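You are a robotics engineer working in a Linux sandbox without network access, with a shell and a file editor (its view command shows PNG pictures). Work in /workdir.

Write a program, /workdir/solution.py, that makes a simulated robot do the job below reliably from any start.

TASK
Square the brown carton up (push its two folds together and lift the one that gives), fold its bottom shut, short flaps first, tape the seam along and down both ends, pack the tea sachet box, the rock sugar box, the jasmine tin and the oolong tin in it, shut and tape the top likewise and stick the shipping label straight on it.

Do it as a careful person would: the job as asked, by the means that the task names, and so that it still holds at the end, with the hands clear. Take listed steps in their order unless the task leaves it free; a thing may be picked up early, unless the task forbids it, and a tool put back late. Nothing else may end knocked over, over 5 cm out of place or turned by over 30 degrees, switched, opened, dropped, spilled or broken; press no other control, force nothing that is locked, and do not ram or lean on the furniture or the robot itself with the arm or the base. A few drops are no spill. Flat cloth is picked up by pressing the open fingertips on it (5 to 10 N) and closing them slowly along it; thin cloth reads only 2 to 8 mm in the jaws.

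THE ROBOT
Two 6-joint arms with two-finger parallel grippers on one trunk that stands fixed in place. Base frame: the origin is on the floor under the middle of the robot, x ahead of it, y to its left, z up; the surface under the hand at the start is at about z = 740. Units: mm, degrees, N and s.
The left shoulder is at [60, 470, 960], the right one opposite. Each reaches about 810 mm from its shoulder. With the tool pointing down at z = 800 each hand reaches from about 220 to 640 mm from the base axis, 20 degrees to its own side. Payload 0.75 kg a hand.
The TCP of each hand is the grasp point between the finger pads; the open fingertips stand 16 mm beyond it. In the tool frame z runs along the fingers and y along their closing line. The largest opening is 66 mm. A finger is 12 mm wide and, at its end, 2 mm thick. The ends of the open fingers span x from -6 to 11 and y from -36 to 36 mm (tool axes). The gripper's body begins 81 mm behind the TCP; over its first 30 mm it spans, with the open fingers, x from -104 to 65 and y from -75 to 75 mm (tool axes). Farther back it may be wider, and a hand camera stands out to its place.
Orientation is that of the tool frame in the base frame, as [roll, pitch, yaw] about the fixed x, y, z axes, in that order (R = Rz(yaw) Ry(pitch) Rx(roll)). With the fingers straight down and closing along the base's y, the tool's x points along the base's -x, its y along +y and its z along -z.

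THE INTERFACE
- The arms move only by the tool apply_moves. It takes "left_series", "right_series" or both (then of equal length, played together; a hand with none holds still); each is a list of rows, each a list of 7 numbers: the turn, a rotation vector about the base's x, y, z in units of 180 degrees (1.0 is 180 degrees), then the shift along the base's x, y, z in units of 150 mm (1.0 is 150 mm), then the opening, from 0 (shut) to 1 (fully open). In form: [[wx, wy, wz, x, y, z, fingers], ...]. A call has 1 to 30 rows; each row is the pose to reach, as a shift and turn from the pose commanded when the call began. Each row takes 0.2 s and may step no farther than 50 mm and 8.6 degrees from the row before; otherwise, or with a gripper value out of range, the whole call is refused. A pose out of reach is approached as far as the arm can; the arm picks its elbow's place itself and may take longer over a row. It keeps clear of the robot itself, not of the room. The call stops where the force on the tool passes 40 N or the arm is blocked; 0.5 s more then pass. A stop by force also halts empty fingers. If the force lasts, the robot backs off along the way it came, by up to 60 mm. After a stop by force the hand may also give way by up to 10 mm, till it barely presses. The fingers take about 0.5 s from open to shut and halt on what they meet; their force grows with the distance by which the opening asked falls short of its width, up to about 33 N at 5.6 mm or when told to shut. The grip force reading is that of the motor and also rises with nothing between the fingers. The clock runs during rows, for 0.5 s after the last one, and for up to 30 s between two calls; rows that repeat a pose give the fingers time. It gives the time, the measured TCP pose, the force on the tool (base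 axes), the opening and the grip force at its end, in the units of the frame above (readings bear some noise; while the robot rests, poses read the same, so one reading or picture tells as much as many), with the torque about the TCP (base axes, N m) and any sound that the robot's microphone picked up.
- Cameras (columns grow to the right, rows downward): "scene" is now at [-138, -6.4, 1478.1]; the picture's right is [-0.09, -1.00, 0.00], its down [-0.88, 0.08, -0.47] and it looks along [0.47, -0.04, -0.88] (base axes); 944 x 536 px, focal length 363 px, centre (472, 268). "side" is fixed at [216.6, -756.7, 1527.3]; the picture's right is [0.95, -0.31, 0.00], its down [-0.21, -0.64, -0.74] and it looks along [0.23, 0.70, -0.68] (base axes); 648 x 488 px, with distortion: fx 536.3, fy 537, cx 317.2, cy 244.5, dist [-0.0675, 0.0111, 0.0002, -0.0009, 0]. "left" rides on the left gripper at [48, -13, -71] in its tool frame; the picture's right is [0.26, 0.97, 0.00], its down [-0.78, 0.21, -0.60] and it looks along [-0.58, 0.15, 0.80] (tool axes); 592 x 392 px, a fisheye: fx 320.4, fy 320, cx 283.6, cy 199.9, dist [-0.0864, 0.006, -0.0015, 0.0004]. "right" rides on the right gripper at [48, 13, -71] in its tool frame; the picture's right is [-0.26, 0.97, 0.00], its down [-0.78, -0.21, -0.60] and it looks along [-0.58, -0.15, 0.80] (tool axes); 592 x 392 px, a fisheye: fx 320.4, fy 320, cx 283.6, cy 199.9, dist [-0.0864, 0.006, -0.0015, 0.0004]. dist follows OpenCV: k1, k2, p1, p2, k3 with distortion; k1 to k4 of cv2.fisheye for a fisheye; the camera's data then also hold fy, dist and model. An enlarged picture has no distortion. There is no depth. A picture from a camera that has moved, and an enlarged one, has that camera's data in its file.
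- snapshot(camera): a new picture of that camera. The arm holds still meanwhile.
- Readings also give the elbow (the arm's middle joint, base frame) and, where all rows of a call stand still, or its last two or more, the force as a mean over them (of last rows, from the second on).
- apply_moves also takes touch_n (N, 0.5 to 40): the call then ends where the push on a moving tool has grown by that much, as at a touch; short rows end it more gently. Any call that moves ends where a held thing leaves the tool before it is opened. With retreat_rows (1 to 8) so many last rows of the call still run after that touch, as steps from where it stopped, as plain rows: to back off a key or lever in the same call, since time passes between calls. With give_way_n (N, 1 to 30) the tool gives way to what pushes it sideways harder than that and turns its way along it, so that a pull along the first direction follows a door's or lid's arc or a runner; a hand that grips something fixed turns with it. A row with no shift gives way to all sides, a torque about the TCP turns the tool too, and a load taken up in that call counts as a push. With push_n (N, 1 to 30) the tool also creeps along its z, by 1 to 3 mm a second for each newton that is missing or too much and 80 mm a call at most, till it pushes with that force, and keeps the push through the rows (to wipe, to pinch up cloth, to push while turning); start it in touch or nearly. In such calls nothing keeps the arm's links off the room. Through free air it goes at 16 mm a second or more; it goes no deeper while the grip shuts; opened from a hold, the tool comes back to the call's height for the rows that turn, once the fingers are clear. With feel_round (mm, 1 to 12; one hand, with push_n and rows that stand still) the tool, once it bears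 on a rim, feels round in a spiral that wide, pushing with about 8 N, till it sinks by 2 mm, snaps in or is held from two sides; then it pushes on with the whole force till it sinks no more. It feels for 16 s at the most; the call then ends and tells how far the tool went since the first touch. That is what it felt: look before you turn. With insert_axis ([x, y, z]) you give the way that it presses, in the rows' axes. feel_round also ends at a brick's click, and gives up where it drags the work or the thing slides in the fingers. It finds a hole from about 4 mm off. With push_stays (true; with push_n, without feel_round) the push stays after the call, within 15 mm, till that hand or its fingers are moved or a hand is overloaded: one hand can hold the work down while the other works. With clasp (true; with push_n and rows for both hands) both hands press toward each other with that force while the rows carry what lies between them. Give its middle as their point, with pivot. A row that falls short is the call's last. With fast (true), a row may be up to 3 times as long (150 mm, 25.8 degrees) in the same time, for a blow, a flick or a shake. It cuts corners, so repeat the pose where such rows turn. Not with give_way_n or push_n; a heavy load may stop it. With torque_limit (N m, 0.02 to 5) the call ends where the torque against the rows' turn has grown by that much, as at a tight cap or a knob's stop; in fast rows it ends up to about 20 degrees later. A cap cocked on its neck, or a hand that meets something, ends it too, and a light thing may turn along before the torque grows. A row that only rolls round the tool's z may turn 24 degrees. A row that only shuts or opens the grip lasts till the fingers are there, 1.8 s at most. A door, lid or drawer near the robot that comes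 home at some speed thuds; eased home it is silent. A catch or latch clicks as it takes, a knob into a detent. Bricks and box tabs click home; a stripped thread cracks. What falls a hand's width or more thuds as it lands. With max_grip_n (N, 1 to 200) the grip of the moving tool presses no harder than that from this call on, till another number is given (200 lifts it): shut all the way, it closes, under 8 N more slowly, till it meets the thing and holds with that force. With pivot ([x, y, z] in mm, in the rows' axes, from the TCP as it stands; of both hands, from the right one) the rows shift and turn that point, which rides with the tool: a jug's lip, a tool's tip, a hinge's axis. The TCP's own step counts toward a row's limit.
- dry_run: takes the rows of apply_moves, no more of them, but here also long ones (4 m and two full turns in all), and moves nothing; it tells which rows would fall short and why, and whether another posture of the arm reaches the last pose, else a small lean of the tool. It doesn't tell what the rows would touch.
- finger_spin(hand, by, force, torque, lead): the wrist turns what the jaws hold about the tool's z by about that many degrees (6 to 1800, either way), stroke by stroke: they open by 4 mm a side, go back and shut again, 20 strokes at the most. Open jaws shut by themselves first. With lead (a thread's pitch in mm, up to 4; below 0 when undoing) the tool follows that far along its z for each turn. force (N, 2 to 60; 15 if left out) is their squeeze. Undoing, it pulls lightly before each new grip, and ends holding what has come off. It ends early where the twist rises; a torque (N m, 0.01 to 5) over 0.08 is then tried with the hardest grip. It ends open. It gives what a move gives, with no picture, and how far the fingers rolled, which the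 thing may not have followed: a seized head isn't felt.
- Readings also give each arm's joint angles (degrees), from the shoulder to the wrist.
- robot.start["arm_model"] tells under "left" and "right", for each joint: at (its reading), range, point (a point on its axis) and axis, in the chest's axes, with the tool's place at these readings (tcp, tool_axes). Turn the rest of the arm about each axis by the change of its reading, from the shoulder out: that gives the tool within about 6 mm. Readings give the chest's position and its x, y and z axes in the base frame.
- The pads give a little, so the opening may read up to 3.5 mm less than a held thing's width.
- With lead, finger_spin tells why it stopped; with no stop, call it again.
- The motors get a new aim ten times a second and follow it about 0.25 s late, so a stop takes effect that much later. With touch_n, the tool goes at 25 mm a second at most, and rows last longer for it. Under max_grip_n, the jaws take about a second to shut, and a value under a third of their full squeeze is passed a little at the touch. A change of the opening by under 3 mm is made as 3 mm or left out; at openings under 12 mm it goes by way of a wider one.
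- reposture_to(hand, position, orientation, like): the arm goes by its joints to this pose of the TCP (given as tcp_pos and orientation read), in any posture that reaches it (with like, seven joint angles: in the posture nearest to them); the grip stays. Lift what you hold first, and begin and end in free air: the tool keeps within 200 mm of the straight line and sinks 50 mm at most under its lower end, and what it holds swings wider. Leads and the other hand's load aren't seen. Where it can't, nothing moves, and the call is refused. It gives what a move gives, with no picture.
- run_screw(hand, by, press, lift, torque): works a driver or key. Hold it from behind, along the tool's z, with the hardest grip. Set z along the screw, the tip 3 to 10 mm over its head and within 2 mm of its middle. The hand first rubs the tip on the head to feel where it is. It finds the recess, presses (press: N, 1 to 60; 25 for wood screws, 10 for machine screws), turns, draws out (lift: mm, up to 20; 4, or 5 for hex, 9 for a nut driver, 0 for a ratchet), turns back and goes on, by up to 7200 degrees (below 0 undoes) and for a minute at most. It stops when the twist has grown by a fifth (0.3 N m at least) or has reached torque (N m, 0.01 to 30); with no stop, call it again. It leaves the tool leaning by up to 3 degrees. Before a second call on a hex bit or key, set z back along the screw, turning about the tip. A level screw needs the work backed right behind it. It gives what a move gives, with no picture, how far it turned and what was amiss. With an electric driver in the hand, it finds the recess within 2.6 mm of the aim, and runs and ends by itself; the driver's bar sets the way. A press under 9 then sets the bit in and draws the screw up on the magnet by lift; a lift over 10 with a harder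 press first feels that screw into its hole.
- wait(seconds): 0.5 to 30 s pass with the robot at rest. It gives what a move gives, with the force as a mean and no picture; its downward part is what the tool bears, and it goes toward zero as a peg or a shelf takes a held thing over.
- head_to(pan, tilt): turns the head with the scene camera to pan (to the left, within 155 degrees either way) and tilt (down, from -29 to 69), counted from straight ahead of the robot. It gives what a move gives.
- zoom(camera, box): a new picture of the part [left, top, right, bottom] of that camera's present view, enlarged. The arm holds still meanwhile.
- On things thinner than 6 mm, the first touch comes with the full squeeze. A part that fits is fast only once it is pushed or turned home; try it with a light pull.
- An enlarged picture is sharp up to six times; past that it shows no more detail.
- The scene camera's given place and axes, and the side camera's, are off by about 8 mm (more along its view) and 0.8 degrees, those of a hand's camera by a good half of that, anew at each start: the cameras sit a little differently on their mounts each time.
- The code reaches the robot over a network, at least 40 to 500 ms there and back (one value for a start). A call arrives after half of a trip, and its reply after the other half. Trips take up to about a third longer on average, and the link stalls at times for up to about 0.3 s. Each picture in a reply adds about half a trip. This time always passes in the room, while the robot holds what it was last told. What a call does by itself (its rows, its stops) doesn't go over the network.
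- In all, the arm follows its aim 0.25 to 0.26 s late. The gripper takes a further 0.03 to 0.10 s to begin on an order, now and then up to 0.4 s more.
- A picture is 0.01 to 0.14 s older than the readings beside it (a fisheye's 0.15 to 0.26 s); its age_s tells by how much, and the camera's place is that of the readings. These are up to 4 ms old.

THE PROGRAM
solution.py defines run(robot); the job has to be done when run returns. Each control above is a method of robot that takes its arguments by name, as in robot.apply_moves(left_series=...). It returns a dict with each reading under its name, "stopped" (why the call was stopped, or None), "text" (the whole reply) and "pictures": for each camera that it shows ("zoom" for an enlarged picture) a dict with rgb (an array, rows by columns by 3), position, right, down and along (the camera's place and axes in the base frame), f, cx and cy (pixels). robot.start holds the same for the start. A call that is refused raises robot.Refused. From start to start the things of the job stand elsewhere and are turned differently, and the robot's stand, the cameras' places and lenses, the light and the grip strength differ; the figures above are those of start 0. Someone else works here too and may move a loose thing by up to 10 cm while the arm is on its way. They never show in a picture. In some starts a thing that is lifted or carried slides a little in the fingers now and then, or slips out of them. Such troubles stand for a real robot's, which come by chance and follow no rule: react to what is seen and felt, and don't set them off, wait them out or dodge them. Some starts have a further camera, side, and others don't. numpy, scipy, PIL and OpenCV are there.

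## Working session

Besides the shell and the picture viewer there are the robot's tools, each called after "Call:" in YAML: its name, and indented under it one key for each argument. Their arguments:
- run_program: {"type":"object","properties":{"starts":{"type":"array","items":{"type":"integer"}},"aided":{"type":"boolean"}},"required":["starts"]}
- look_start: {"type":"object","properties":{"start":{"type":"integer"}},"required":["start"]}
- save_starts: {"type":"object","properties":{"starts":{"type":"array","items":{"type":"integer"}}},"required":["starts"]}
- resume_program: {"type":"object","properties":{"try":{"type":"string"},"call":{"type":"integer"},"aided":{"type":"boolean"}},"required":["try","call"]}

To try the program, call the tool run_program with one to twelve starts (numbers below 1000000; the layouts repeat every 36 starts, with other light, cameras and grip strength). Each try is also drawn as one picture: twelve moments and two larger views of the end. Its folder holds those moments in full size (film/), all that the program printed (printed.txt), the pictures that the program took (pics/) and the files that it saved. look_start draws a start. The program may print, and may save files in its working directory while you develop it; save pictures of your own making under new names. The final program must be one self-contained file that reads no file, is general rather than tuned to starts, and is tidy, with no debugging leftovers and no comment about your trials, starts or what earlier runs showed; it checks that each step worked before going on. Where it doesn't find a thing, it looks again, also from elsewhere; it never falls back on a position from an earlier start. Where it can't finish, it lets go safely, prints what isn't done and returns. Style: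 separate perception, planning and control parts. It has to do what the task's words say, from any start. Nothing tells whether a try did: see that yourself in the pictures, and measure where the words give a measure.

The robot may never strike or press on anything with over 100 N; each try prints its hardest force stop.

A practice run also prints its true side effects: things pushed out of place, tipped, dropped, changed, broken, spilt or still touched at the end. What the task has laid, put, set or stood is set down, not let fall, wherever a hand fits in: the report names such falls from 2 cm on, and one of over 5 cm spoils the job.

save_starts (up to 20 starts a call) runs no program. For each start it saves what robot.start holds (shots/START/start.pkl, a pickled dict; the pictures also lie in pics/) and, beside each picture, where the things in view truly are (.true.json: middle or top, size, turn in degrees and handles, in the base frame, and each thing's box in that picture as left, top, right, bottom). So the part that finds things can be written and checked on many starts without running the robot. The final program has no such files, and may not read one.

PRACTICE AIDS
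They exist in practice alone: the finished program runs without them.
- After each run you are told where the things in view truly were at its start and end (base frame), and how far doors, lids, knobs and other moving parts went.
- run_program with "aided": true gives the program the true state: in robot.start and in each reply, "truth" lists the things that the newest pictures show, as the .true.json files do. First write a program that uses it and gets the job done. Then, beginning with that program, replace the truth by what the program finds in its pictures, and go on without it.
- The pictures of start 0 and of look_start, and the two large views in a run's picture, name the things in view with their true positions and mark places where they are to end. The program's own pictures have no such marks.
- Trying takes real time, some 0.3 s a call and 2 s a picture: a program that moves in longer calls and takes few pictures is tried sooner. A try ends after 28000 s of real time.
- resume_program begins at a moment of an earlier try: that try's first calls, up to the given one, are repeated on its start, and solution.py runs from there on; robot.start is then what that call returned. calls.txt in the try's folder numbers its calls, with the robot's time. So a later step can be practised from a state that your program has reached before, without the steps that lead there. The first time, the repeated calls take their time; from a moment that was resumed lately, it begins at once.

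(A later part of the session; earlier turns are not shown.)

```bash
cd /workdir && sed -n 1,470p src/i_job.py
```

```text
# ======================================================================================
# The job: its steps
# ======================================================================================

# Where the carton may stand for each part of the work: values of x, of y and of its heading, the best ones first.
SQUARING_PLACES = (375, 395, 360), (0, -20, 20, 45, 70), (0, 10, -10, -20)
WORK_PLACES = (350, 370, 335, 320, 308), (-20, 0, -40, 20, -60, 45, 65), (142, 135, 152, 128, 161)
FLIP_PLACES = (350, 370, 330, 390, 310), (-20, 0, 20, 45), (85, 78, 92)
FLIPPED_PLACES = (350, 370, 330, 305, 280), (-20, 0, 20, 45, 70), (90, 78, 66)
OPEN_PLACES = (340, 355, 370, 325), (25, 40, 10, 55, -10), (134, 142, 124)
LABEL_PLACES = (350, 370, 330, 310), (-20, 10, -50, 40, 65), (142, 130, 154, 115)
SETTING = 3  # seconds for which a crease is held bent, so that it springs back less


class Job(Crew):
    """Each step first looks at how things stand, so that it can be tried again; it raises Trouble if it fails."""

    def __init__(self, robot):
        super().__init__(robot)
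        self.held = {}  # for each hand that carries something, its name and how it lies in the tool
        self.packed, self.pulled = [], []
        self.roller = None  # gives the right hand's goal for a station of the tape's run
        self.crowding = 0  # how far the goods may lie in the way, where the table is small

    def steps(self):
        return [('look the table over', self.survey), ('clear the goods out of the way', self.clear_table),
                ('square the carton up', self.square_up), ('stand it bottom up', self.stand_up),
                ('fold its bottom shut', self.shut_bottom), ('tape the bottom', self.tape),
                ('turn the carton upright', self.turn_over), ('open its top wide', self.splay),
                ('pack the goods', self.pack), ('shut the top', self.shut_top), ('tape the top', self.tape),
                ('stick the label on', self.label), ('take the hands away', self.park)]

    def persist(self, step, tries=5):
        for left in reversed(range(tries)):
            try:
                return step()
            except Trouble:
                self.withdraw()
                if not left:
                    raise

    def withdraw(self):
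        """Frees the hands after a mishap; only the tape gun and the label stay in theirs."""
        for hand in (RIGHT, LEFT):
            name, filled = self.held.get(hand, [None])[0], self.motion[hand].opening > 10
            if name in GOODS and filled:
                self.motion.feel(hand, -Z, 250, step=6)
            if name != LABEL and not (name == GUN and filled):
                self.held.pop(hand, None)
                self.loads.pop(hand, None)
            self.back_off(hand)

    def give_up(self):
        if self.held.get(RIGHT, [None])[0] == GUN:
            with contextlib.suppress(Trouble):
                self.persist(self.lay_gun_down, 2)
        with contextlib.suppress(Trouble):
            self.park()

    def take(self, hand, name, held, balls):
        self.held[hand], self.loads[hand] = (name, held), balls

    def release(self, hand, opening):
        self.motion.grip(hand, opening, max_grip_n=200)
        self.held.pop(hand, None)
        self.loads.pop(hand, None)

    def check_width(self, hand, width, what, within=6):
        if abs(self.motion[hand].opening - width) > within:
            raise Trouble(f'the {hand} hand does not hold the {what}')

    def check_arrival(self, *hands, within=10):
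        if any(np.linalg.norm(self.motion[hand].miss()) > within for hand in hands):
            raise Trouble('a hand was held back')

    # ---- The goods

    def unpacked(self):
        return [name for name in GOODS if name not in self.packed]

    def pick_up(self, hand, name, held):
        grasp = holding(self.world[name], held, FULL_OPENING)
        self.motion.go(hand, raised(grasp, 45))
        self.motion.settle(hand)
        self.motion.go(hand, grasp, step=10, free=False)
        self.check_arrival(hand)
        self.motion.grip(hand, 0, max_grip_n=12)
        self.check_width(hand, width_in(held), name)
        self.take(hand, name, held, cover([held]))
        self.motion.shift(hand, Z * 62, step=15)

    def put_down(self, hand, goal):
        name, held = self.held[hand]
        self.motion.go(hand, raised(goal, 48))
        self.motion.go(hand, goal, step=8, free=False)
        self.check_width(hand, width_in(held), name)
        self.world[name] = Pose(self.motion[hand].p, goal.R).place(held)
        self.release(hand, min(width_in(held) + 9, FULL_OPENING))
        self.motion.shift(hand, Z * 52, step=15)

    def stow(self, name):
        hand, held, target = self.approach(name, partial(removals, self.world, name, self.crowding),
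                                           lambda option: [carrying(option[0], self.world[name], *option[1:])])
        self.pick_up(hand, name, held)
        end = raised(holding(target, held), 2)
        self.motion.go(hand, raised(end, 60), step=18)
        self.put_down(hand, end)
        self.world[name] = target

    def drag(self, ways, force=6):
        """Sets the fingertips on what lies under them, and draws that along."""
        motion, pressed = self.motion, {}
        for hand, (_, first, *others), *_ in ways:
            motion.go(hand, raised(first, 14))
            if not motion.feel(hand, -Z, 24, point=HEEL):
                raise Trouble('there is nothing under the fingers')
            level = (motion[hand].at(HEEL) - first.p - first.R @ HEEL)[2]
            pressed[hand] = [raised(goal, level)._replace(force=-Z * force) for goal in (first, *others)]
            motion.go(hand, pressed[hand][0], free=False)
        motion.move(pressed, step=10, turn=3, free=False)
        motion.move({hand: [motion.shifted(hand, Z * up, force=NO_FORCE) for up in (0, 50)] for hand in pressed}, step=15)

    def pull(self, name):
        shift, lean = self.approach(name, partial(pulls, self.world, name), lambda pull: [pulling(self.world[name], *pull)])
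        self.drag([pulling(self.world[name], shift, lean)], min(7 + 4 * self.pulled.count(name), 15))
        self.pulled.append(name)
        self.world[name] = self.world[name]._replace(p=self.world[name].p + shift)

    def clear_table(self):
        """Brings the goods that are still to be packed to where they are handy but not in the way."""
        for _ in range(14):
            for name in self.take_stock(GUN, FEEDER, *self.unpacked()):
                self.locate(name)
            self.packed += [name for name in self.unpacked() if self.world.in_box(self.world[name].p)]
            astray = [name for name in self.unpacked() if not is_stowed(self.world[name], self.crowding, 12)]
            if not astray:
                return
            astray.sort(key=lambda name: -self.world[name].p[1])
            if name := next((name for name in astray if any(removals(self.world, name, self.crowding))), None):
                self.stow(name)
            elif name := next((name for name in astray if any(pulls(self.world, name))), None):
                self.pull(name)
            elif isinstance(carton := self.world[CARTON], Box) and self.make_room(carton, astray[0]):
                continue
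            else:
                self.crowding = min(self.crowding + 20, 60)
        raise Trouble('the goods are still in the way')

    def make_room(self, box, name):
        """Takes the carton away from one of the goods that has fallen beside it. Says whether it did."""
        def gap(place):
            return stacked(place.blocks()).distance(self.world.corners(name)).min()

        free = sorted(safe_places(self.world, box, (*WORK_PLACES[:2], [box.yaw])), key=gap, reverse=True)
        free = [place for place in free if gap(place) > gap(box) + 20]
        if gap(box) > 130 or not free:
            return False
        self.inspect(self.lead_box(choose(free, lambda place: leading_ways(box, place, flap_grips(box)[0]),
                                          self.world.blocks(CARTON, *self.packed), 0.5)))
        return True

    # ---- Erecting the carton

    def square_up(self):
        self.clear_table()
        for height in (5.8, 6.5, 5.2, 7.3, 5.8, 8):
            if is_flat(self.inspect(loose=20)):
                self.bring_carton(SQUARING_PLACES, squaring_ways)
            else:
                self.nudge_back()
            if self.world[CARTON].opened > 78:
                return
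            self.approach(CARTON, lambda: [None], lambda _: each_hand(beside_folds(self.world[CARTON], 14, 60)))
            tube = self.world[CARTON]
            if hold := self.push_folds(tube, height) if is_flat(tube) else self.meet_folds(tube):
                self.raise_fold(tube, *hold)
                self.world[CARTON] = tube.slid(SQUARING_SLIDE)._replace(opened=85)
        raise Trouble('the folds do not give')

    def nudge_back(self):
        """Pushes the opened carton back to the right, if it has slid too far for what is to follow."""
        tube = self.world[CARTON]
        ways_for = squaring_ways if tube.opened <= 78 else partial(standing_ways, box=STANDING_PLACES[0])
        blocks = self.world.blocks(CARTON)
        if not rate_all(ways_for(tube), blocks) and (
                by := choose(range(0, 210, 30), lambda by: ways_for(tube.slid(-by)), blocks, 0.3, -1)):
            self.approach(CARTON, lambda: [None], lambda _: [nudging(self.world[CARTON], by)])
            self.motion.go(LEFT, *nudging(self.world[CARTON], by).goals[1:], step=10)
            self.inspect(self.world[CARTON].slid(-by))

    def span(self, tube):
        return (self.motion[LEFT].at(TOE) - self.motion[RIGHT].at(TOE)) @ tube.left

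    def close_on_folds(self, tube, height):
        """The left fingertips stand on the table; the right ones, at this height, slide the carton up to them."""
        motion, arm = self.motion, self.motion[RIGHT]
        motion.together(beside_folds(tube, 10, 15))
        for hand in HANDS:
            motion.feel(hand, -Z, 25)
        tips = {hand: motion[hand].at(TOE) for hand in HANDS}
        motion.together({LEFT: at_fold(LEFT, tube, tips[LEFT], -Z * 4), RIGHT: at_fold(RIGHT, tube, tips[RIGHT] + Z * 11)},
                        free=False)
        for inward in np.arange(0, 42, 3.5):
            motion.go(RIGHT, at_fold(RIGHT, tube, tips[RIGHT] + tube.left * inward + Z * height), free=False)
            miss = arm.miss(TOE)
            if self.span(tube) < 369 and miss @ tube.left > 4 or self.span(tube) < 355:
                break
            arm.steer(0.7 * (miss if self.span(tube) > 371 else Z * miss[2]))
        return {hand: tip + tube.left * (tube.left @ (motion[hand].at(TOE) - tip)) + Z * height * (hand == RIGHT)
                for hand, tip in tips.items()}

    def push_folds(self, tube, height):
        """Pushes the folds together and lifts the right one. If it gives, returns the foot and the hinge for raising it."""
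        motion, left = self.motion, tube.left
        tips = self.close_on_folds(tube, height)

        def pushing(force):
            return {hand: at_fold(hand, tube, tips[hand], -left * OUTWARD[hand] * force - Z * 5 * (hand == LEFT))
                    for hand in HANDS}

        force = felt = 0
        while felt < 26 and force < 36 and self.span(tube) > 353:
            force += np.clip(28 - felt, 2, 8)
            motion.together(pushing(force), free=False)
            felt = (motion[LEFT].force - motion[RIGHT].force) @ left / 2
        if self.span(tube) > 353:
            hinge = tips[RIGHT] + left * 150
            motion.go(RIGHT, on_arc(tube, hinge, 16, left * force), step=6, free=False)
            if self.span(tube) > 335:
                return motion[LEFT].at(TOE), hinge
        motion.move({hand: [motion.shifted(hand, by, force=NO_FORCE) for by in (Z * 0, Z * 25 + left * OUTWARD[hand] * 20)]
                     for hand in HANDS}, step=8)

    def meet_folds(self, tube):
        self.motion.together(beside_folds(tube, 14, 10))
        self.motion.together(beside_folds(tube, 2, 5), step=6, free=False)
        return tube.at(112, 5), tube.at(-108, 6)

    def raise_fold(self, tube, foot, hinge):
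        """Raises the right fold, and bends the walls on so far that they spring back to square."""
        motion, left = self.motion, tube.left
        motion.together(*[raising_fold(tube, foot, hinge, angle) for angle in (24, 32, 45, 58, 70, 80) if angle > tube.opened],
                        step=8, free=False)
        motion.go(RIGHT, bending_on(tube, hinge, 92), step=8, free=False)
        motion.go(LEFT, motion.shifted(LEFT, left * 50 + Z * 5, force=NO_FORCE), step=6)
        motion.shift(LEFT, Z * 150 + left * 20)
        motion.go(RIGHT, *[bending_on(tube, hinge, angle) for angle in (105, 120, 133, 142)], step=8, free=False)
        motion.rest(SETTING)
        motion.go(RIGHT, *[on_arc(tube, hinge, angle, up=(142 - angle) * 0.15) for angle in (130, 115, 100, 85)], step=8, free=False)
        motion.shift(RIGHT, Z * 60)

    def stand_up(self):
        """Tilts the carton up by its short flaps; that ends close to the robot, so it is then carried to its work place."""
        if isinstance(self.inspect(), Box):
            return
        self.square_up()
        box = self.approach(CARTON, lambda: STANDING_PLACES, lambda box: standing_ways(self.world[CARTON], box))
        motion, tube = self.motion, self.world[CARTON]
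        place, _ = self.best_place(safe_places(self.world, box, WORK_PLACES), [
            lambda place, wish=wish: leading_ways(box, place, BY_BOTH_ENDS) + wish(place) for wish in BOTTOM_WISHES])
        poses, ways = standing_up(tube, box), leading_ways(box, place, BY_BOTH_ENDS)
        try:
            motion.together(pinching_ends(poses[0], 50, 68, 8))
            motion.together(pinching_ends(poses[0], 50), step=12, free=False)
            motion.together(*[pinching_ends(poses[0], opening) for opening in (12, 0, 0)], free=False)
            for hand in HANDS:
                self.check_width(hand, BOARD, 'flap', 3)
            motion.together(*[pinching_ends(pose, 0) for pose in poses[1:]], step=16, turn=4.5, free=False)
            for hand, goals, *_ in ways:
                motion.grip(hand, 26)
                self.pinch(hand, goals[1]._replace(opening=26))
            self.lead(ways)
        except Trouble:
            self.withdraw()
        if not isinstance(self.inspect(place, box, tube), Box):
            raise Trouble('the carton does not stand')

    # ---- Moving the carton

    def best_place(self, candidates, wishes, getting_there=lambda place: []):
        """A place with room for the ways that the first wish gives, else the second, and so on; and that wish."""
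        blocks = self.world.blocks(CARTON, *self.packed)
        for least, wish in itertools.product((0.55, 0), wishes):
            with contextlib.suppress(Unreachable):
                return choose(candidates, lambda place: wish(place) + getting_there(place), blocks, 0.85, least), wish
        raise Unreachable('there is no place for the carton')

    def bring_carton(self, spots, *wishes):
        """Brings the carton to where the ways that are to follow have room, unless they have it already."""
        world, start = self.world, self.world[CARTON]
        blocks, safe = world.blocks(CARTON, *self.packed), safe_places(world, start, spots)
        mover = self.drag_flat if is_flat(start) else self.slide_box if start.is_shut else self.lead_box

        def ready(ways, room):
            return (world.footing(world[CARTON]) > min(0, *map(world.footing, safe)) - 12
                    and any(stands_at(world[CARTON], place, 30) for place in safe) and rate_all(ways, blocks) > room)

        if ready(wishes[0](start), 0.7):
            return
        place, wish = self.best_place(safe + [start] * ready([], 0), wishes, lambda place: (
            sliding_ways(start, place) if mover == self.slide_box and place is not start else []))
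        room = rate_all(wish(place), blocks)
        for share in (0.7, 0.7, 0.6, 0.45, 0.3, 0.15, 0):
            carton = world[CARTON]
            if ready(wish(carton), share * room):
                return
            with contextlib.suppress(Unreachable):
                carton = mover(place)
            self.inspect(carton, loose=0.1 if is_flat(carton) else 5)
        raise Trouble('the carton does not come along')

    def drag_flat(self, place):
        end, ways = self.approach(CARTON, lambda: itertools.islice(drags(self.world, place), 1), lambda option: option[1])
        self.drag(ways)
        return end

    def lead_box(self, place):
        grips = self.approach(CARTON, lambda: flap_grips(self.world[CARTON]),
                              lambda grips: leading_ways(self.world[CARTON], place, grips), *self.packed)
        ways = leading_ways(self.world[CARTON], place, grips)
        for hand, goals, *_ in ways:
            self.motion.go(hand, goals[0])
            self.pinch(hand, goals[1])
        self.lead(ways)
        return place

    def pinch(self, hand, goal):
        self.motion.go(hand, goal, step=12, free=False)
        self.check_arrival(hand)
        self.motion.go(hand, *[goal._replace(opening=opening) for opening in (12, 0, 0)], free=False, max_grip_n=200)
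        self.check_width(hand, BOARD, 'flap', 3)

    def lead(self, ways):
        """Moves the carton by the flaps that the hands hold, and lets go."""
        self.motion.move({hand: goals[2:-1] for hand, goals, *_ in ways}, step=12, turn=4, free=False)
        self.motion.move({hand: [goals[-2]._replace(opening=30)] * 2 for hand, goals, *_ in ways}, free=False)
        self.motion.move({hand: goals[-1:] for hand, goals, *_ in ways}, step=12)

    def slide_box(self, place):
        """Slides the shut carton between both hands."""
        self.approach(CARTON, lambda: [None], lambda _: sliding_ways(self.world[CARTON], place), *self.packed)
        motion, stations = self.motion, shifts(self.world[CARTON], place)
        motion.together(clasping(stations[0], 14, up=55))
        motion.together(clasping(stations[0], 14), step=14, free=False)
        self.check_arrival(*HANDS, within=15)
        motion.together(clasping(stations[0]), clasping(stations[0], 0, 6), step=5, free=False)
        motion.together(*[clasping(box, 0, 6, 4) for box in stations], clasping(place, 0, 6), step=14, turn=4, free=False)
        motion.together(clasping(place), clasping(place, 25), clasping(place, 30, up=70), step=10)
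        return place

    def turn_over(self):
        self.clear_table()
        if self.inspect().rim == UPRIGHT:
            return
        end, _ = self.best_place(safe_places(self.world, self.world[CARTON]._replace(rim=UPRIGHT), FLIPPED_PLACES), [
            lambda end: flipping_ways(end._replace(x=350, y=0), end)])
        self.bring_carton(FLIP_PLACES, lambda box: flipping_ways(box, end))
        self.approach(CARTON, lambda: [None], lambda _: flipping_ways(self.world[CARTON], end))
        motion, start = self.motion, self.world[CARTON]
        try:
            motion.together(flipping(start, 90, 25, up=20), flipping(start, 90, 20))
            motion.settle(*HANDS)
            motion.together(flipping(start, 90), flipping(start, 90, 0, 8), step=5, free=False)
            motion.together(*turning_over(start, end, 8), flipping(end, -90, 0, 8), step=14, turn=5, free=False)
            motion.together(flipping(end, -90), flipping(end, -90, 25), step=6)
            motion.together(flipping(end, -90, 60, up=150))
        except Trouble:
            self.withdraw()
        box = self.inspect(end.folded(0, 0, 0, 0)._replace(rim=UPRIGHT))
        if tape_shown(*self.close_pictures(CARTON), box._replace(rim=ON_FLAPS), 0):
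            self.inspect(start._replace(x=box.x, y=box.y, yaw=box.yaw))
            raise Trouble('the carton was not turned over')

    # ---- The flaps

    def fold_short_flaps(self, rest):
        self.approach(CARTON, lambda: [None], lambda _: short_flap_ways(self.world[CARTON]), *self.packed)
        motion, box = self.motion, self.world[CARTON]
        motion.together(*[at_short_flap(box, *station) for station in SHORT_START])
        deep = SHORT_OVERBEND if box.rim == ON_FLAPS else ()
        motion.together(*[at_short_flap(box, *station) for station in (*SHORT_FOLD, *deep)], step=8, free=False)
        motion.rest(SETTING)
        motion.together(*[at_short_flap(box, *station) for station in SHORT_LEAVE], step=12)
        box = self.inspect(box._replace(left=rest, right=rest), loose=(20, 20, 5, 5))
        if min(box.left, box.right) < rest - 25:
            raise Trouble('a short flap is not folded in')

    def shut_bottom(self):
        if self.inspect(loose=15).is_shut:
            return
        self.bring_carton(WORK_PLACES, *BOTTOM_WISHES)
        if min(self.world[CARTON].flaps[:2]) < 80:
            self.fold_short_flaps(88)
        self.approach(CARTON, lambda: [None], lambda _: long_flap_ways(self.world[CARTON]))
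        motion, box = self.motion, self.world[CARTON]
        motion.together(at_long_flaps(box, 0, 25))
        for angle in (15, 30, 45, 60, 75, 90, 100):
            motion.together(at_long_flaps(box, angle), step=8, free=False)
            self.check_arrival(*HANDS, within=30)
        motion.rest(SETTING)
        motion.together(*[at_long_flaps(box, *station) for station in LEAVING_FLAP], step=10)
        self.check_long_flaps(box, 53)

    def check_long_flaps(self, box, rest):
        if not self.inspect(box.folded(88, 88, rest, rest), loose=(1, 1, 20, 20)).is_shut:
            raise Trouble('a long flap is not folded in')

    def splay(self):
        """Bends the long flaps outward, so that a hand fits between them."""
        box = self.inspect(loose=15)
        if all(is_splayed(box, hand) for hand in HANDS):
            return
        self.bring_carton(OPEN_PLACES, lambda box: splaying_ways(box) + packing_ways(box._replace(near=-45)), splaying_ways)
        self.approach(CARTON, lambda: [None], lambda _: splaying_ways(self.world[CARTON]), *self.packed)
        box = self.world[CARTON]
        self.motion.move({hand: goals[:2] for hand, goals, *_ in splaying_ways(box)}, step=12)
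        self.motion.move({hand: goals[2:] for hand, goals, *_ in splaying_ways(box)}, step=9)
        box = self.inspect(box._replace(far=-45, near=-45), loose=(5, 5, 20, 20))
        if not all(is_splayed(box, hand) for hand in HANDS):
            raise Trouble('a long flap is not bent out')

    def pack(self):
        """The right hand holds the light carton by a flap while the left one fills it."""
        self.splay()
        self.clear_table()
        self.bring_carton(OPEN_PLACES, packing_ways)
        self.approach(CARTON, lambda: [None], lambda _: packing_ways(self.world[CARTON])[:1], *self.packed)
        self.motion.go(RIGHT, steadying(self.world[CARTON], 50, 76))
        self.pinch(RIGHT, steadying(self.world[CARTON], 50))
        self.loads[RIGHT] = NO_BALLS
        self.locate(CARTON, loose=3)
        for name in self.unpacked():
            self.put_in(name, BERTHS[name])
        self.release(RIGHT, 40)
        self.motion.go(RIGHT, backed(self.motion[RIGHT].goal, 70), step=14)
        self.check_contents()

    def check_contents(self):
        """What doesn't show in the carton may be hidden by its walls, so it only counts as left out if it is seen elsewhere."""
        self.inspect()
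        picture, = self.close_pictures(CARTON)
        self.take_stock(*[name for name, kind in GOODS.items()
                          if not any(map(self.world.in_box, picture.patches(kind.paint, FLOOR + 2 * kind.half[2], 150)))])
        self.packed = [name for name in GOODS if self.world.in_box(self.world[name].p)]
        if self.unpacked():
            raise Trouble(f'the {self.unpacked()[0]} is not in the carton')

    def put_in(self, name, berth):
        motion, box = self.motion, self.world[CARTON]
        held = self.approach(name, lambda: grasps(self.world[name], [berth.lean]),
                             lambda held: [picking(LEFT, self.world[name], held)._replace(bend=1)])
        self.pick_up(LEFT, name, held)
        goals = setting_in(box, held, berth)
        self.begin([Way(LEFT, goals, bend=1)], CARTON, *GOODS)
        motion.go(LEFT, goals[1], step=18)
        motion.settle(LEFT)
        self.put_down(LEFT, goals[-1])
        self.packed.append(name)
        if berth.shoved:
            motion.go(LEFT, *shoving(box, berth.shoved), step=9, free=False)
            self.world[name] = self.world[name]._replace(p=at_height(box.at(np.sign(berth.shoved) * 82), self.world[name].p[2]))
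        motion.go(LEFT, goals[1]._replace(opening=None), goals[0]._replace(opening=None), step=18)

    def shut_top(self):
        """The short flaps spring up, so the right hand's rail holds them down till the far long flap is over them."""
        if self.inspect(loose=15).is_shut:
            return
        if self.world[CARTON].far < 33:
```

```bash
cd /workdir && sed -n 470,760p src/i_job.py; cat src/h_crew.py
```

```text
        if self.world[CARTON].far < 33:
            self.bring_carton(WORK_PLACES, *TOP_WISHES)
            self.fold_short_flaps(58)
        self.approach(CARTON, lambda: [None], lambda _: shutting_ways(self.world[CARTON]), *self.packed)
        motion, box = self.motion, self.world[CARTON]
        motion.go(LEFT, far_flap(box, box.far, 32))
        motion.go(RIGHT, railing(box, 105))
        motion.settle(RIGHT)
        motion.go(RIGHT, railing(box, 50), railing(box, 25, 3), railing(box, 15, 5), railing(box, 4, 7), step=8, free=False)
        motion.go(LEFT, *[far_flap(box, angle) for angle in np.linspace(box.far, 50, 5)], step=10, free=False)
        self.check_arrival(LEFT, within=24)
        motion.go(RIGHT, railing(box, 15, back=5), railing(box, 50, back=35), railing(box, 80, back=110), step=10)
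        motion.go(LEFT, far_flap(box, 70), far_flap(box, 90, force=10), step=10, free=False)
        self.check_arrival(LEFT, within=24)
        self.world[CARTON] = box.folded(88, 88, 90, box.near)
        self.begin(shutting_ways(box)[2:], CARTON, *self.packed)
        motion.go(RIGHT, near_flap(box, box.near, 35))
        motion.go(RIGHT, *[near_flap(box, angle) for angle in np.linspace(box.near, 70, 6)], near_flap(box, 90, force=10),
                  step=10, free=False)
        self.check_arrival(RIGHT, within=24)
        motion.together(*[{LEFT: far_flap(box, *station), RIGHT: near_flap(box, *station)} for station in LEAVING_FLAP], step=10)
        self.check_long_flaps(box, 47)

    # ---- The tape

    def take_gun(self):
        for _ in range(3):
            gun = self.locate(GUN)
            if any(rate(fetching(gun, *option), self.world.blocks(GUN))[0] > 0.2 for option in FETCHES):
                break
            self.return_gun()
        option = self.approach(GUN, lambda: FETCHES, lambda option: [fetching(self.world[GUN], *option)])
        motion, goals = self.motion, fetching(self.world[GUN], *option).goals
        for goal in goals[1:3]:
            motion.go(RIGHT, goal, step=12)
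            motion.settle(RIGHT)
        self.check_arrival(RIGHT)
        motion.go(RIGHT, *[goals[2]._replace(opening=opening) for opening in (25, 0, 0)], free=False, max_grip_n=200)
        self.check_width(RIGHT, 22, GUN, 4)
        self.take(RIGHT, GUN, GUN_HELD, gun_balls(GUN_HELD))
        motion.go(RIGHT, *goals[3:], step=15, free=False)

    def return_gun(self):
        """Brings a gun that lies awkwardly, as after a fall, back toward where it was first seen."""
        def way(option):
            return returning(self.world[GUN], self.first_seen[GUN], *option)

        goals = way(self.approach(GUN, lambda: GUN_RETURNS, lambda option: [way(option)], enough=0.6)).goals
        self.motion.go(RIGHT, goals[1], step=12, free=False)
        self.motion.grip(RIGHT, 0, max_grip_n=200)
        self.check_width(RIGHT, 24, GUN, 8)
        self.motion.go(RIGHT, *goals[2:-1], step=12, turn=4, free=False)
        self.release(RIGHT, 44)
        self.motion.go(RIGHT, goals[-1], step=15)
        self.park()

    def gauge_gun(self):
        """Looks how the gun lies in the hand, as it can slide and turn there."""
        arm, held = self.motion[RIGHT], self.held[RIGHT][1]
        self.check_width(RIGHT, 22, GUN, 5)
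        tool = Pose(arm.p, arm.R)
        pictures = self.sight.pictures(tool.at(*held.p), 190, [RIGHT])
        held = find_gun_in_hand(pictures, tool, held, self.world.blocks(GUN)) or held
        self.take(RIGHT, GUN, held, gun_balls(held))
        return held

    def aim_gun(self, box, stations):
        """Makes up for the gun's turn in the hand as far as the arm can then still follow the stations."""
        held = self.gauge_gun()
        for share in (1, 0.7, 0.4, 0):
            self.roller = partial(rolling, box, eased(held, share))
            if self.motion.reaches({RIGHT: [self.roller(*station) for station in stations]}):
                return
        raise Unreachable('the tape gun has turned too far in the hand')

    def roll(self, stations, normal, force, sunk=0):
        """Runs the roller along a face and presses on it, making up for the tape's drag and the grip's give."""
        arm = self.motion[RIGHT]
        for station in stations:
            goal = self.roller(*station)
            for _ in range(3):
                self.motion.go(RIGHT, goal._replace(p=goal.p - normal * sunk, force=-normal * force),
                               step=6, turn=3.5, free=False)
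                miss = arm.miss(goal.point)
                sunk = np.clip(sunk + 0.7 * miss @ normal, -8, 18)
                arm.steer(0.7 * (miss - normal * (miss @ normal)))
                if np.linalg.norm(miss) < 7:
                    break
            if np.linalg.norm(miss) > 14:
                raise Trouble('the tape gun is off its track')
        return sunk

    def swing_gun(self, box, stations, trim):
        """Takes the roller through the air; of what was steered since the trim was taken, only the sideways part stays."""
        arm = self.motion[RIGHT]
        arm.steer(trim - arm.trim[0] + box.across * ((arm.trim[0] - trim) @ box.across))
        self.motion.go(RIGHT, *[self.roller(*station) for station in stations], step=8, turn=4, free=False)

    def tape(self):
        if RIGHT in self.held:
            self.lay_gun_down()
        if self.is_taped():
            return
        self.bring_carton(WORK_PLACES, *TAPING_WISHES)
        self.take_gun()
        motion, held = self.motion, self.gauge_gun()
        slant = self.approach(CARTON, lambda: SLANTS, lambda slant: taping_ways(self.world[CARTON], slant, held),
                              GUN, *self.packed, enough=0.45)
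        box = self.world[CARTON]
        motion.go(LEFT, astride(box, 75))
        motion.settle(LEFT)
        self.loads[LEFT] = NO_BALLS
        motion.go(LEFT, *[astride(box, *station) for station in PRESSING_FLAPS], step=8, free=False)
        self.check_arrival(LEFT, within=12)
        self.world[CARTON] = box.folded(90, 90, 90, 90)
        box = self.locate(CARTON)
        self.run_tape(box, slant)
        motion.go(LEFT, motion.shifted(LEFT, Z * 70, force=NO_FORCE), step=10)
        del self.loads[LEFT]
        self.begin([Way(RIGHT, [self.roller(-250, 110, 100)], bend=-1)], GUN)
        self.lay_gun_down()
        if not self.is_taped():
            raise Trouble('the tape does not run along the seam and down both ends')

    def is_taped(self):
        box = self.inspect(loose=(1, 1, 20, 20))
        near, = self.close_pictures(CARTON)
        if min(box.far, box.near) < 80 or not (tape_shown(near, box, 0) and tape_shown(near, box, 1)):
            return False
        options = itertools.product((35, 50), (0, 25, -25, 45), (0, 90, -90, 180))
        option = choose(options, lambda option: [Way(RIGHT, [viewing_end(box, *option)] * 2)], self.world.blocks())
        self.begin([Way(RIGHT, [viewing_end(box, *option)] * 2)])
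        return tape_shown(self.sight.picture(self.sight.shot(RIGHT)), box, -1)

    def run_tape(self, box, slant):
        """Up one end, along the seam and down the other end, where the tape is cut."""
        motion = self.motion
        trim = self.start_tape(box, slant)
        self.swing_gun(box, over_edge(slant), trim)
        self.aim_gun(box, from_edge(box))
        self.roll(over_edge(slant)[-1:], NO_FORCE, 0)
        sunk = self.roll(FIRST_HALF, Z, 7)
        motion.go(LEFT, motion.shifted(LEFT, Z * 45, force=NO_FORCE), step=10)
        motion.go(LEFT, motion.shifted(LEFT, box.across * 110 + Z * 10), beside_tape(box, 40))
        motion.go(LEFT, beside_tape(box, 2), beside_tape(box, 0, 12), step=8, free=False)
        self.roll(SECOND_HALF, Z, 7, sunk)
        self.swing_gun(box, OFF_EDGE, trim)
        self.roll(OFF_EDGE[-1:], NO_FORCE, 0)
        sunk = self.roll(down_end(box), box.along, 6)
        motion.sounds.clear()
        for cut in CUTS:
            sunk = self.roll([cut], box.along, 4, sunk)
            if 'snap' in motion.sounds:
                break
        self.swing_gun(box, AFTER_END[:1], trim)
        motion.go(RIGHT, *[self.roller(*station) for station in AFTER_END[1:]])

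    def start_tape(self, box, slant):
        """Rolls up the first end, harder each time, till the tape is heard to run. Returns the arm's trim in free air."""
        motion, (off, near) = self.motion, before_end(slant)
        motion.go(RIGHT, *[rolling(box, self.held[RIGHT][1], *station) for station in (ABOVE_END, off)])
        for force in (6.5, 8, 9.5):
            self.aim_gun(box, [near, *up_end(slant), *over_edge(slant)])
            motion.go(RIGHT, self.roller(*near))
            motion.settle(RIGHT, within=2)
            trim = motion[RIGHT].trim[0]
            motion.sounds.clear()
            self.roll_up(box, slant, force)
            if 'rip' in motion.sounds:
                return trim
            self.swing_gun(box, [(-140, -15, slant), off], trim)
        raise Trouble('the tape does not stick')

    def roll_up(self, box, slant, force):
        """Rolls up the first end till the roller is close under the edge."""
        arm, sunk = self.motion[RIGHT], self.roll(up_end(slant)[:1], -box.along, force)
        wall = box.local(arm.at(arm.goal.point))[0]
        sunk = self.roll(up_end(slant)[1:], -box.along, force, sunk)
        for _ in range(3):
            along, _, up = box.local(arm.at(arm.goal.point))
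            drop = roller_drop(slant, along - wall)
            if up - drop > -24:
                break
            sunk = self.roll([(-AT_END, drop - 17, slant)], -box.along, force, sunk)

    def lay_gun_down(self):
        motion, place, held = self.motion, self.world[GUN], self.gauge_gun()

        def way(option):
            share, turn, lean, spin = option
            goals = raising(place._replace(R=rot(Z, turn) @ place.R), eased(held, share), lean, spin, 0)[::-1]
            return Way(RIGHT, goals + [raised(goals[-1], 75)._replace(opening=50)], gun_balls(held), -1)

        options = itertools.product((1, 0.6), (0, 8, -8, 18, -18), (16, 10), (-45, -25, -65))
        goals = way(option := choose(options, lambda option: [way(option)], self.world.blocks(GUN), 0.6)).goals
        self.begin([way(option)], GUN)
        motion.settle(RIGHT)
        motion.go(RIGHT, *goals[1:-1], step=15, free=False)
        motion.grip(RIGHT, 30)
        self.release(RIGHT, 50)
        motion.go(RIGHT, goals[-1], step=20)
        self.locate(GUN, [RIGHT])

    # ---- The label

    def label(self):
        motion, box = self.motion, self.inspect(loose=0.1)
        if RIGHT in self.held or not self.label_shown(box):
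            if RIGHT not in self.held:
                self.take_label()
            self.lay_label()
            box = self.world[CARTON]
        else:
            self.begin([dabbing_way(box)], CARTON, *self.packed)
            self.dab(box, (40, 0), (0, 0))
        self.dab(box, *DABS)
        motion.go(LEFT, motion.shifted(LEFT, Z * 80, force=NO_FORCE))
        box = self.inspect(loose=0.1)
        label = self.label_shown(box)
        if not label or abs(wrap(heading(label.R[:, 0]) - box.yaw)) > 6:
            raise Trouble('the label does not lie straight on the carton')

    def label_shown(self, box):
        return find_label(self.close_pictures(CARTON), label_on(box), 0.1)

    def take_label(self):
        world, blocks = self.world, self.world.blocks(CARTON, *self.packed)
        grips = [grip for grip in LABEL_GRIPS if rate(peeling_way(world, grip), blocks)[0] > 0]
        grips.sort(key=lambda grip: rate_all(labelling_ways(world, grip, world[CARTON]), blocks) <= 0.7)
        self.bring_carton(LABEL_PLACES, *[partial(labelling_ways, world, grip) for grip in grips or LABEL_GRIPS[:1]])
        grip = self.approach(FEEDER, lambda: LABEL_GRIPS, lambda grip: labelling_ways(world, grip, world[CARTON])[:2],
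                             CARTON, *self.packed)
        motion, at = self.motion, partial(at_feeder, self.world[FEEDER], grip)
        motion.go(RIGHT, at(-25, 3, 30))
        motion.settle(RIGHT)
        motion.go(RIGHT, at(13, -1, 30), step=10)
        motion.settle(RIGHT)
        motion.go(RIGHT, at(13, 3, 12), at(13, 9, 0), at(13, 9, 0), free=False, max_grip_n=200)
        self.check_width(RIGHT, 0, LABEL, 3.5)
        self.take(RIGHT, LABEL, grip, vec((0, 0, 45, 45), (0, 0, 80, 45)))
        motion.go(RIGHT, at(9, 20, 0), at(0, 60, 0), at(-20, 130, 0), step=8, free=False)

    def lay_label(self):
        """Lets the label's free end down first; the left hand holds that while the right one lets go."""
        motion, grip = self.motion, self.held[RIGHT][1]
        self.approach(CARTON, lambda: [None], lambda _: [laying_way(self.world[CARTON], grip)], *self.packed)
        box = self.world[CARTON]
        motion.go(RIGHT, laying(box, grip, *LAYING[0]))
        motion.settle(RIGHT)
        wanted = label_on(box, *LAYING[0], 35)
        found = find_label(self.close_pictures(CARTON), wanted, 8)
        self.held.pop(RIGHT)
        self.loads[RIGHT] = NO_BALLS
        if found is None:
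            raise Trouble('the label is not in the hand')
        aim = offset_against(box, wanted, found)
        motion.go(RIGHT, laying(aim, grip, *LAYING[0]), step=6)
        motion.go(RIGHT, *[laying(aim, grip, *station) for station in LAYING[1:]], step=6, free=False)
        self.begin([dabbing_way(box)], CARTON, *self.packed)
        self.dab(box, (40, 0), (0, 0))
        self.release(RIGHT, 10)
        motion.go(RIGHT, *[laying(aim, grip, *station, 10) for station in LEAVING_LABEL], step=8, free=False)
        self.park(RIGHT)

    def dab(self, box, *spots):
        """Presses on these spots of the label in turn, as wiping would push the carton along."""
        for spot in spots:
            lifted = raised(self.motion[LEFT].goal, 14)._replace(force=NO_FORCE)
            self.motion.go(LEFT, lifted, dabbing(box, *spot, 14))
            self.motion.go(LEFT, dabbing(box, *spot, 2), dabbing(box, *spot, 0, 6), step=6, free=False)


def run(robot):
    job = Job(robot)
    steps = job.steps()
    for index, (_, step) in enumerate(steps):
        try:
            job.persist(step)
        except Trouble as trouble:
            job.give_up()
            print(f'Stopped, as {trouble}. Not done: ' + '; '.join(name for name, _ in steps[index:]))
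            return
    print('The carton is packed, taped and labelled.')


# ======================================================================================
# The job: finding things and getting to them
# ======================================================================================

SURVEY = vec((10, -25, 130, 0, 35, -15), (65, -20, 130, -15, 30, -5), (30, -5, 115, -30, 30, -100),
             (60, 5, 80, -55, 75, -110), (70, 10, 125, -80, 50, 120), (55, 22, 105, -90, 45, 125),
             (45, 0, 105, 30, 25, 125), (20, -15, 120, 85, 35, 125))
TABLE_PARTS = (vec(450, 300, 760), 230), (vec(480, -430, 760), 230), (vec(370, -40, 760), 220)
UNSEEN = {'table things': block((150, -700, 700), (800, 700, 830)), LEAFLET: block((520, -400, 700), (900, 400, 1010))}


class Crew:
    """The arms and the cameras, with what is known of the things on the table."""

    def __init__(self, robot):
        self.motion = Motion(robot)
        self.sight = Sight(self.motion)
        self.world = World(UNSEEN)
        self.first_seen = {}
        self.loads = {}  # for each hand that is at work, the balls of what it carries

    def free_hands(self):
        return [hand for hand in HANDS if hand not in self.loads]

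    def space(self, hand):
        other = self.motion[OTHER[hand]]
        return Space(hand, [TABLE_TOP, *self.world.blocks()],
                     arm_balls(other.hand, other.q, other.opening, self.loads.get(other.hand, NO_BALLS)),
                     self.loads.get(hand, NO_BALLS))

    def travel(self, hand, q):
        arm = self.motion[hand]
        if np.abs(arm.plan_q - q).max() > 0.5:
            self.motion.follow(hand, self.space(hand).route(arm.plan_q, q, arm.goal.opening), 0.6 if hand in self.loads else 1)

    def park(self, *hands):
        for hand in hands or self.free_hands():
            self.travel(hand, PARKED)

    def begin(self, ways, *without):
        """Brings each hand to the start of its first way, in a posture from which it can follow that."""
        firsts = {way.hand: way for way in ways[::-1]}
        for hand, way in sorted(firsts.items()):
            q = rate(way, self.world.blocks(*without))[1]
            if q is None:
                raise Unreachable(f'there is no room for the {hand} arm')
            self.travel(hand, q)
            self.motion.go(hand, way.goals[0])
        return list(firsts)

    def calibrate(self):
        """Looks at the table from many sides, and learns from that how the joints and cameras truly sit."""
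        calibration = self.sight.calibration
        self.motion.call('head_to', pan=0, tilt=52)
        self.park()
        calibration.add(self.sight.shot())
        for part in ((vec(680, 0, 850), 200), *TABLE_PARTS):
            calibration.add(self.sight.enlarged(*part))
        for postures in (SURVEY, SURVEY + vec(-6, -5, 4, 10, 6, 20)):
            for hand in HANDS:
                for q in postures:
                    self.travel(hand, q)
                    calibration.add(self.sight.shot(hand))
                self.park(hand)
            if calibration.solve() < 2:
                break
        else:
            raise Trouble('the cameras could not be calibrated')
        for hand in HANDS:
            self.motion[hand].calibrate(calibration.offsets(hand))
        self.sight.balance()

    def survey(self):
        self.calibrate()
        self.world.table = find_table(self.sight.picture(self.sight.overview))
        self.world[LEAFLET] = find_leaflet(self.sight.calibration.cloud()) or UNSEEN[LEAFLET]
        unseen = self.world.pop('table things')
        missed = self.take_stock(GUN, FEEDER, CARTON, *GOODS)
        self.world['table things'] = unseen
        for name in missed:
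            self.locate(name)
        del self.world['table things']
        self.first_seen = dict(self.world)

    def wide_pictures(self):
        return [self.sight.picture(self.sight.enlarged(*part)) for part in TABLE_PARTS]

    def take_stock(self, *names):
        """Looks where these things are now. Returns the names of those that weren't seen."""
        self.park()
        pictures = self.wide_pictures()
        return [name for name in names if not self.note(name, pictures)]

    def note(self, name, pictures, loose=0.1):
        found = self.world.seek(name, pictures, loose)
        if found is not None:
            self.world[name] = found
        return found is not None

    def close_pictures(self, name, hands=()):
        corners = self.world.corners(name)
        return self.sight.pictures(corners.mean(axis=0), np.ptp(corners, axis=0).max() / 2 + 60, hands)

    def looks_for(self, name, hands):
        """Pictures of where a thing was, then of the whole table, then from the hands at other places."""
        if name in self.world:
            yield self.close_pictures(name, hands)
        self.park()
        wide = self.wide_pictures()
        yield wide
        for hand in self.free_hands():
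            for q in SURVEY[::2]:
                if self.space(hand).clearance(q, FULL_OPENING) > MARGIN:
                    self.travel(hand, q)
                    yield [self.sight.picture(self.sight.shot(hand)), *wide]
            self.park(hand)

    def locate(self, name, hands=(), loose=0.1):
        if not any(self.note(name, pictures, loose) for pictures in self.looks_for(name, hands)):
            raise Trouble(f'the {name} is not to be found')
        return self.world[name]

    def inspect(self, *guesses, loose=5):
        """Takes the free hands away and looks at the carton, which may be in the state of any of the guesses."""
        self.world[CARTON] = guesses[0] if guesses else self.world[CARTON]
        self.park()
        if len(guesses) > 1:
            pictures = self.close_pictures(CARTON)
            found = [World({**self.world, CARTON: guess}, self.world.table).seek(CARTON, pictures, loose)
                     for guess in guesses]
            self.world[CARTON] = max(filter(None, found), default=guesses[0],
                                     key=lambda carton: merit(agreement(carton.blocks(), pictures)))
        return self.locate(CARTON, loose=loose)

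    def approach(self, name, options, ways_for, *without, enough=0.99):
        """Brings the hands to the start of the best option's ways, and makes sure that the thing is still there."""
        for _ in range(3):
            option = choose(options(), ways_for, self.world.blocks(name, *without), enough)
            hands = self.begin(ways_for(option), name, *without)
            before = self.world.corners(name)
            self.locate(name, hands)
            moved = np.linalg.norm(self.world.corners(name)[:, None] - before, axis=2).min(axis=1).max()
            if moved < 24 and all(
                    np.linalg.norm(self.motion[way.hand].goal.p - way.goals[0].p) < 40 for way in ways_for(option)[:len(hands)]):
                return option
        raise Trouble(f'the {name} does not stay in its place')

    def back_off(self, hand):
        """Takes a hand away from what it touches, by the freest of a few short ways. One without a load opens first."""
        arm = self.motion[hand]
        arm.stay()
        ways = [-arm.R[:, 2], Z - arm.R[:, 2], Z]
        if hand in self.loads:
            ways.reverse()
        else:
            self.motion.grip(hand, min(arm.opening + 14, FULL_OPENING), max_grip_n=200)
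        space = self.space(hand)
        ends = [arm.goal._replace(p=arm.goal.p + unit(way) * reach) for reach in (90, 45) for way in ways]
        ends = [(goal, arm.plan(self.motion.cut({hand: [goal]}, 28, 5)[hand])[-1][1])
                for goal in ends if self.motion.reaches({hand: [goal]})]
        if ends:
            self.motion.go(hand, max(ends, key=lambda end: min(space.clearance(end[1], arm.opening), MARGIN))[0], step=12)
```

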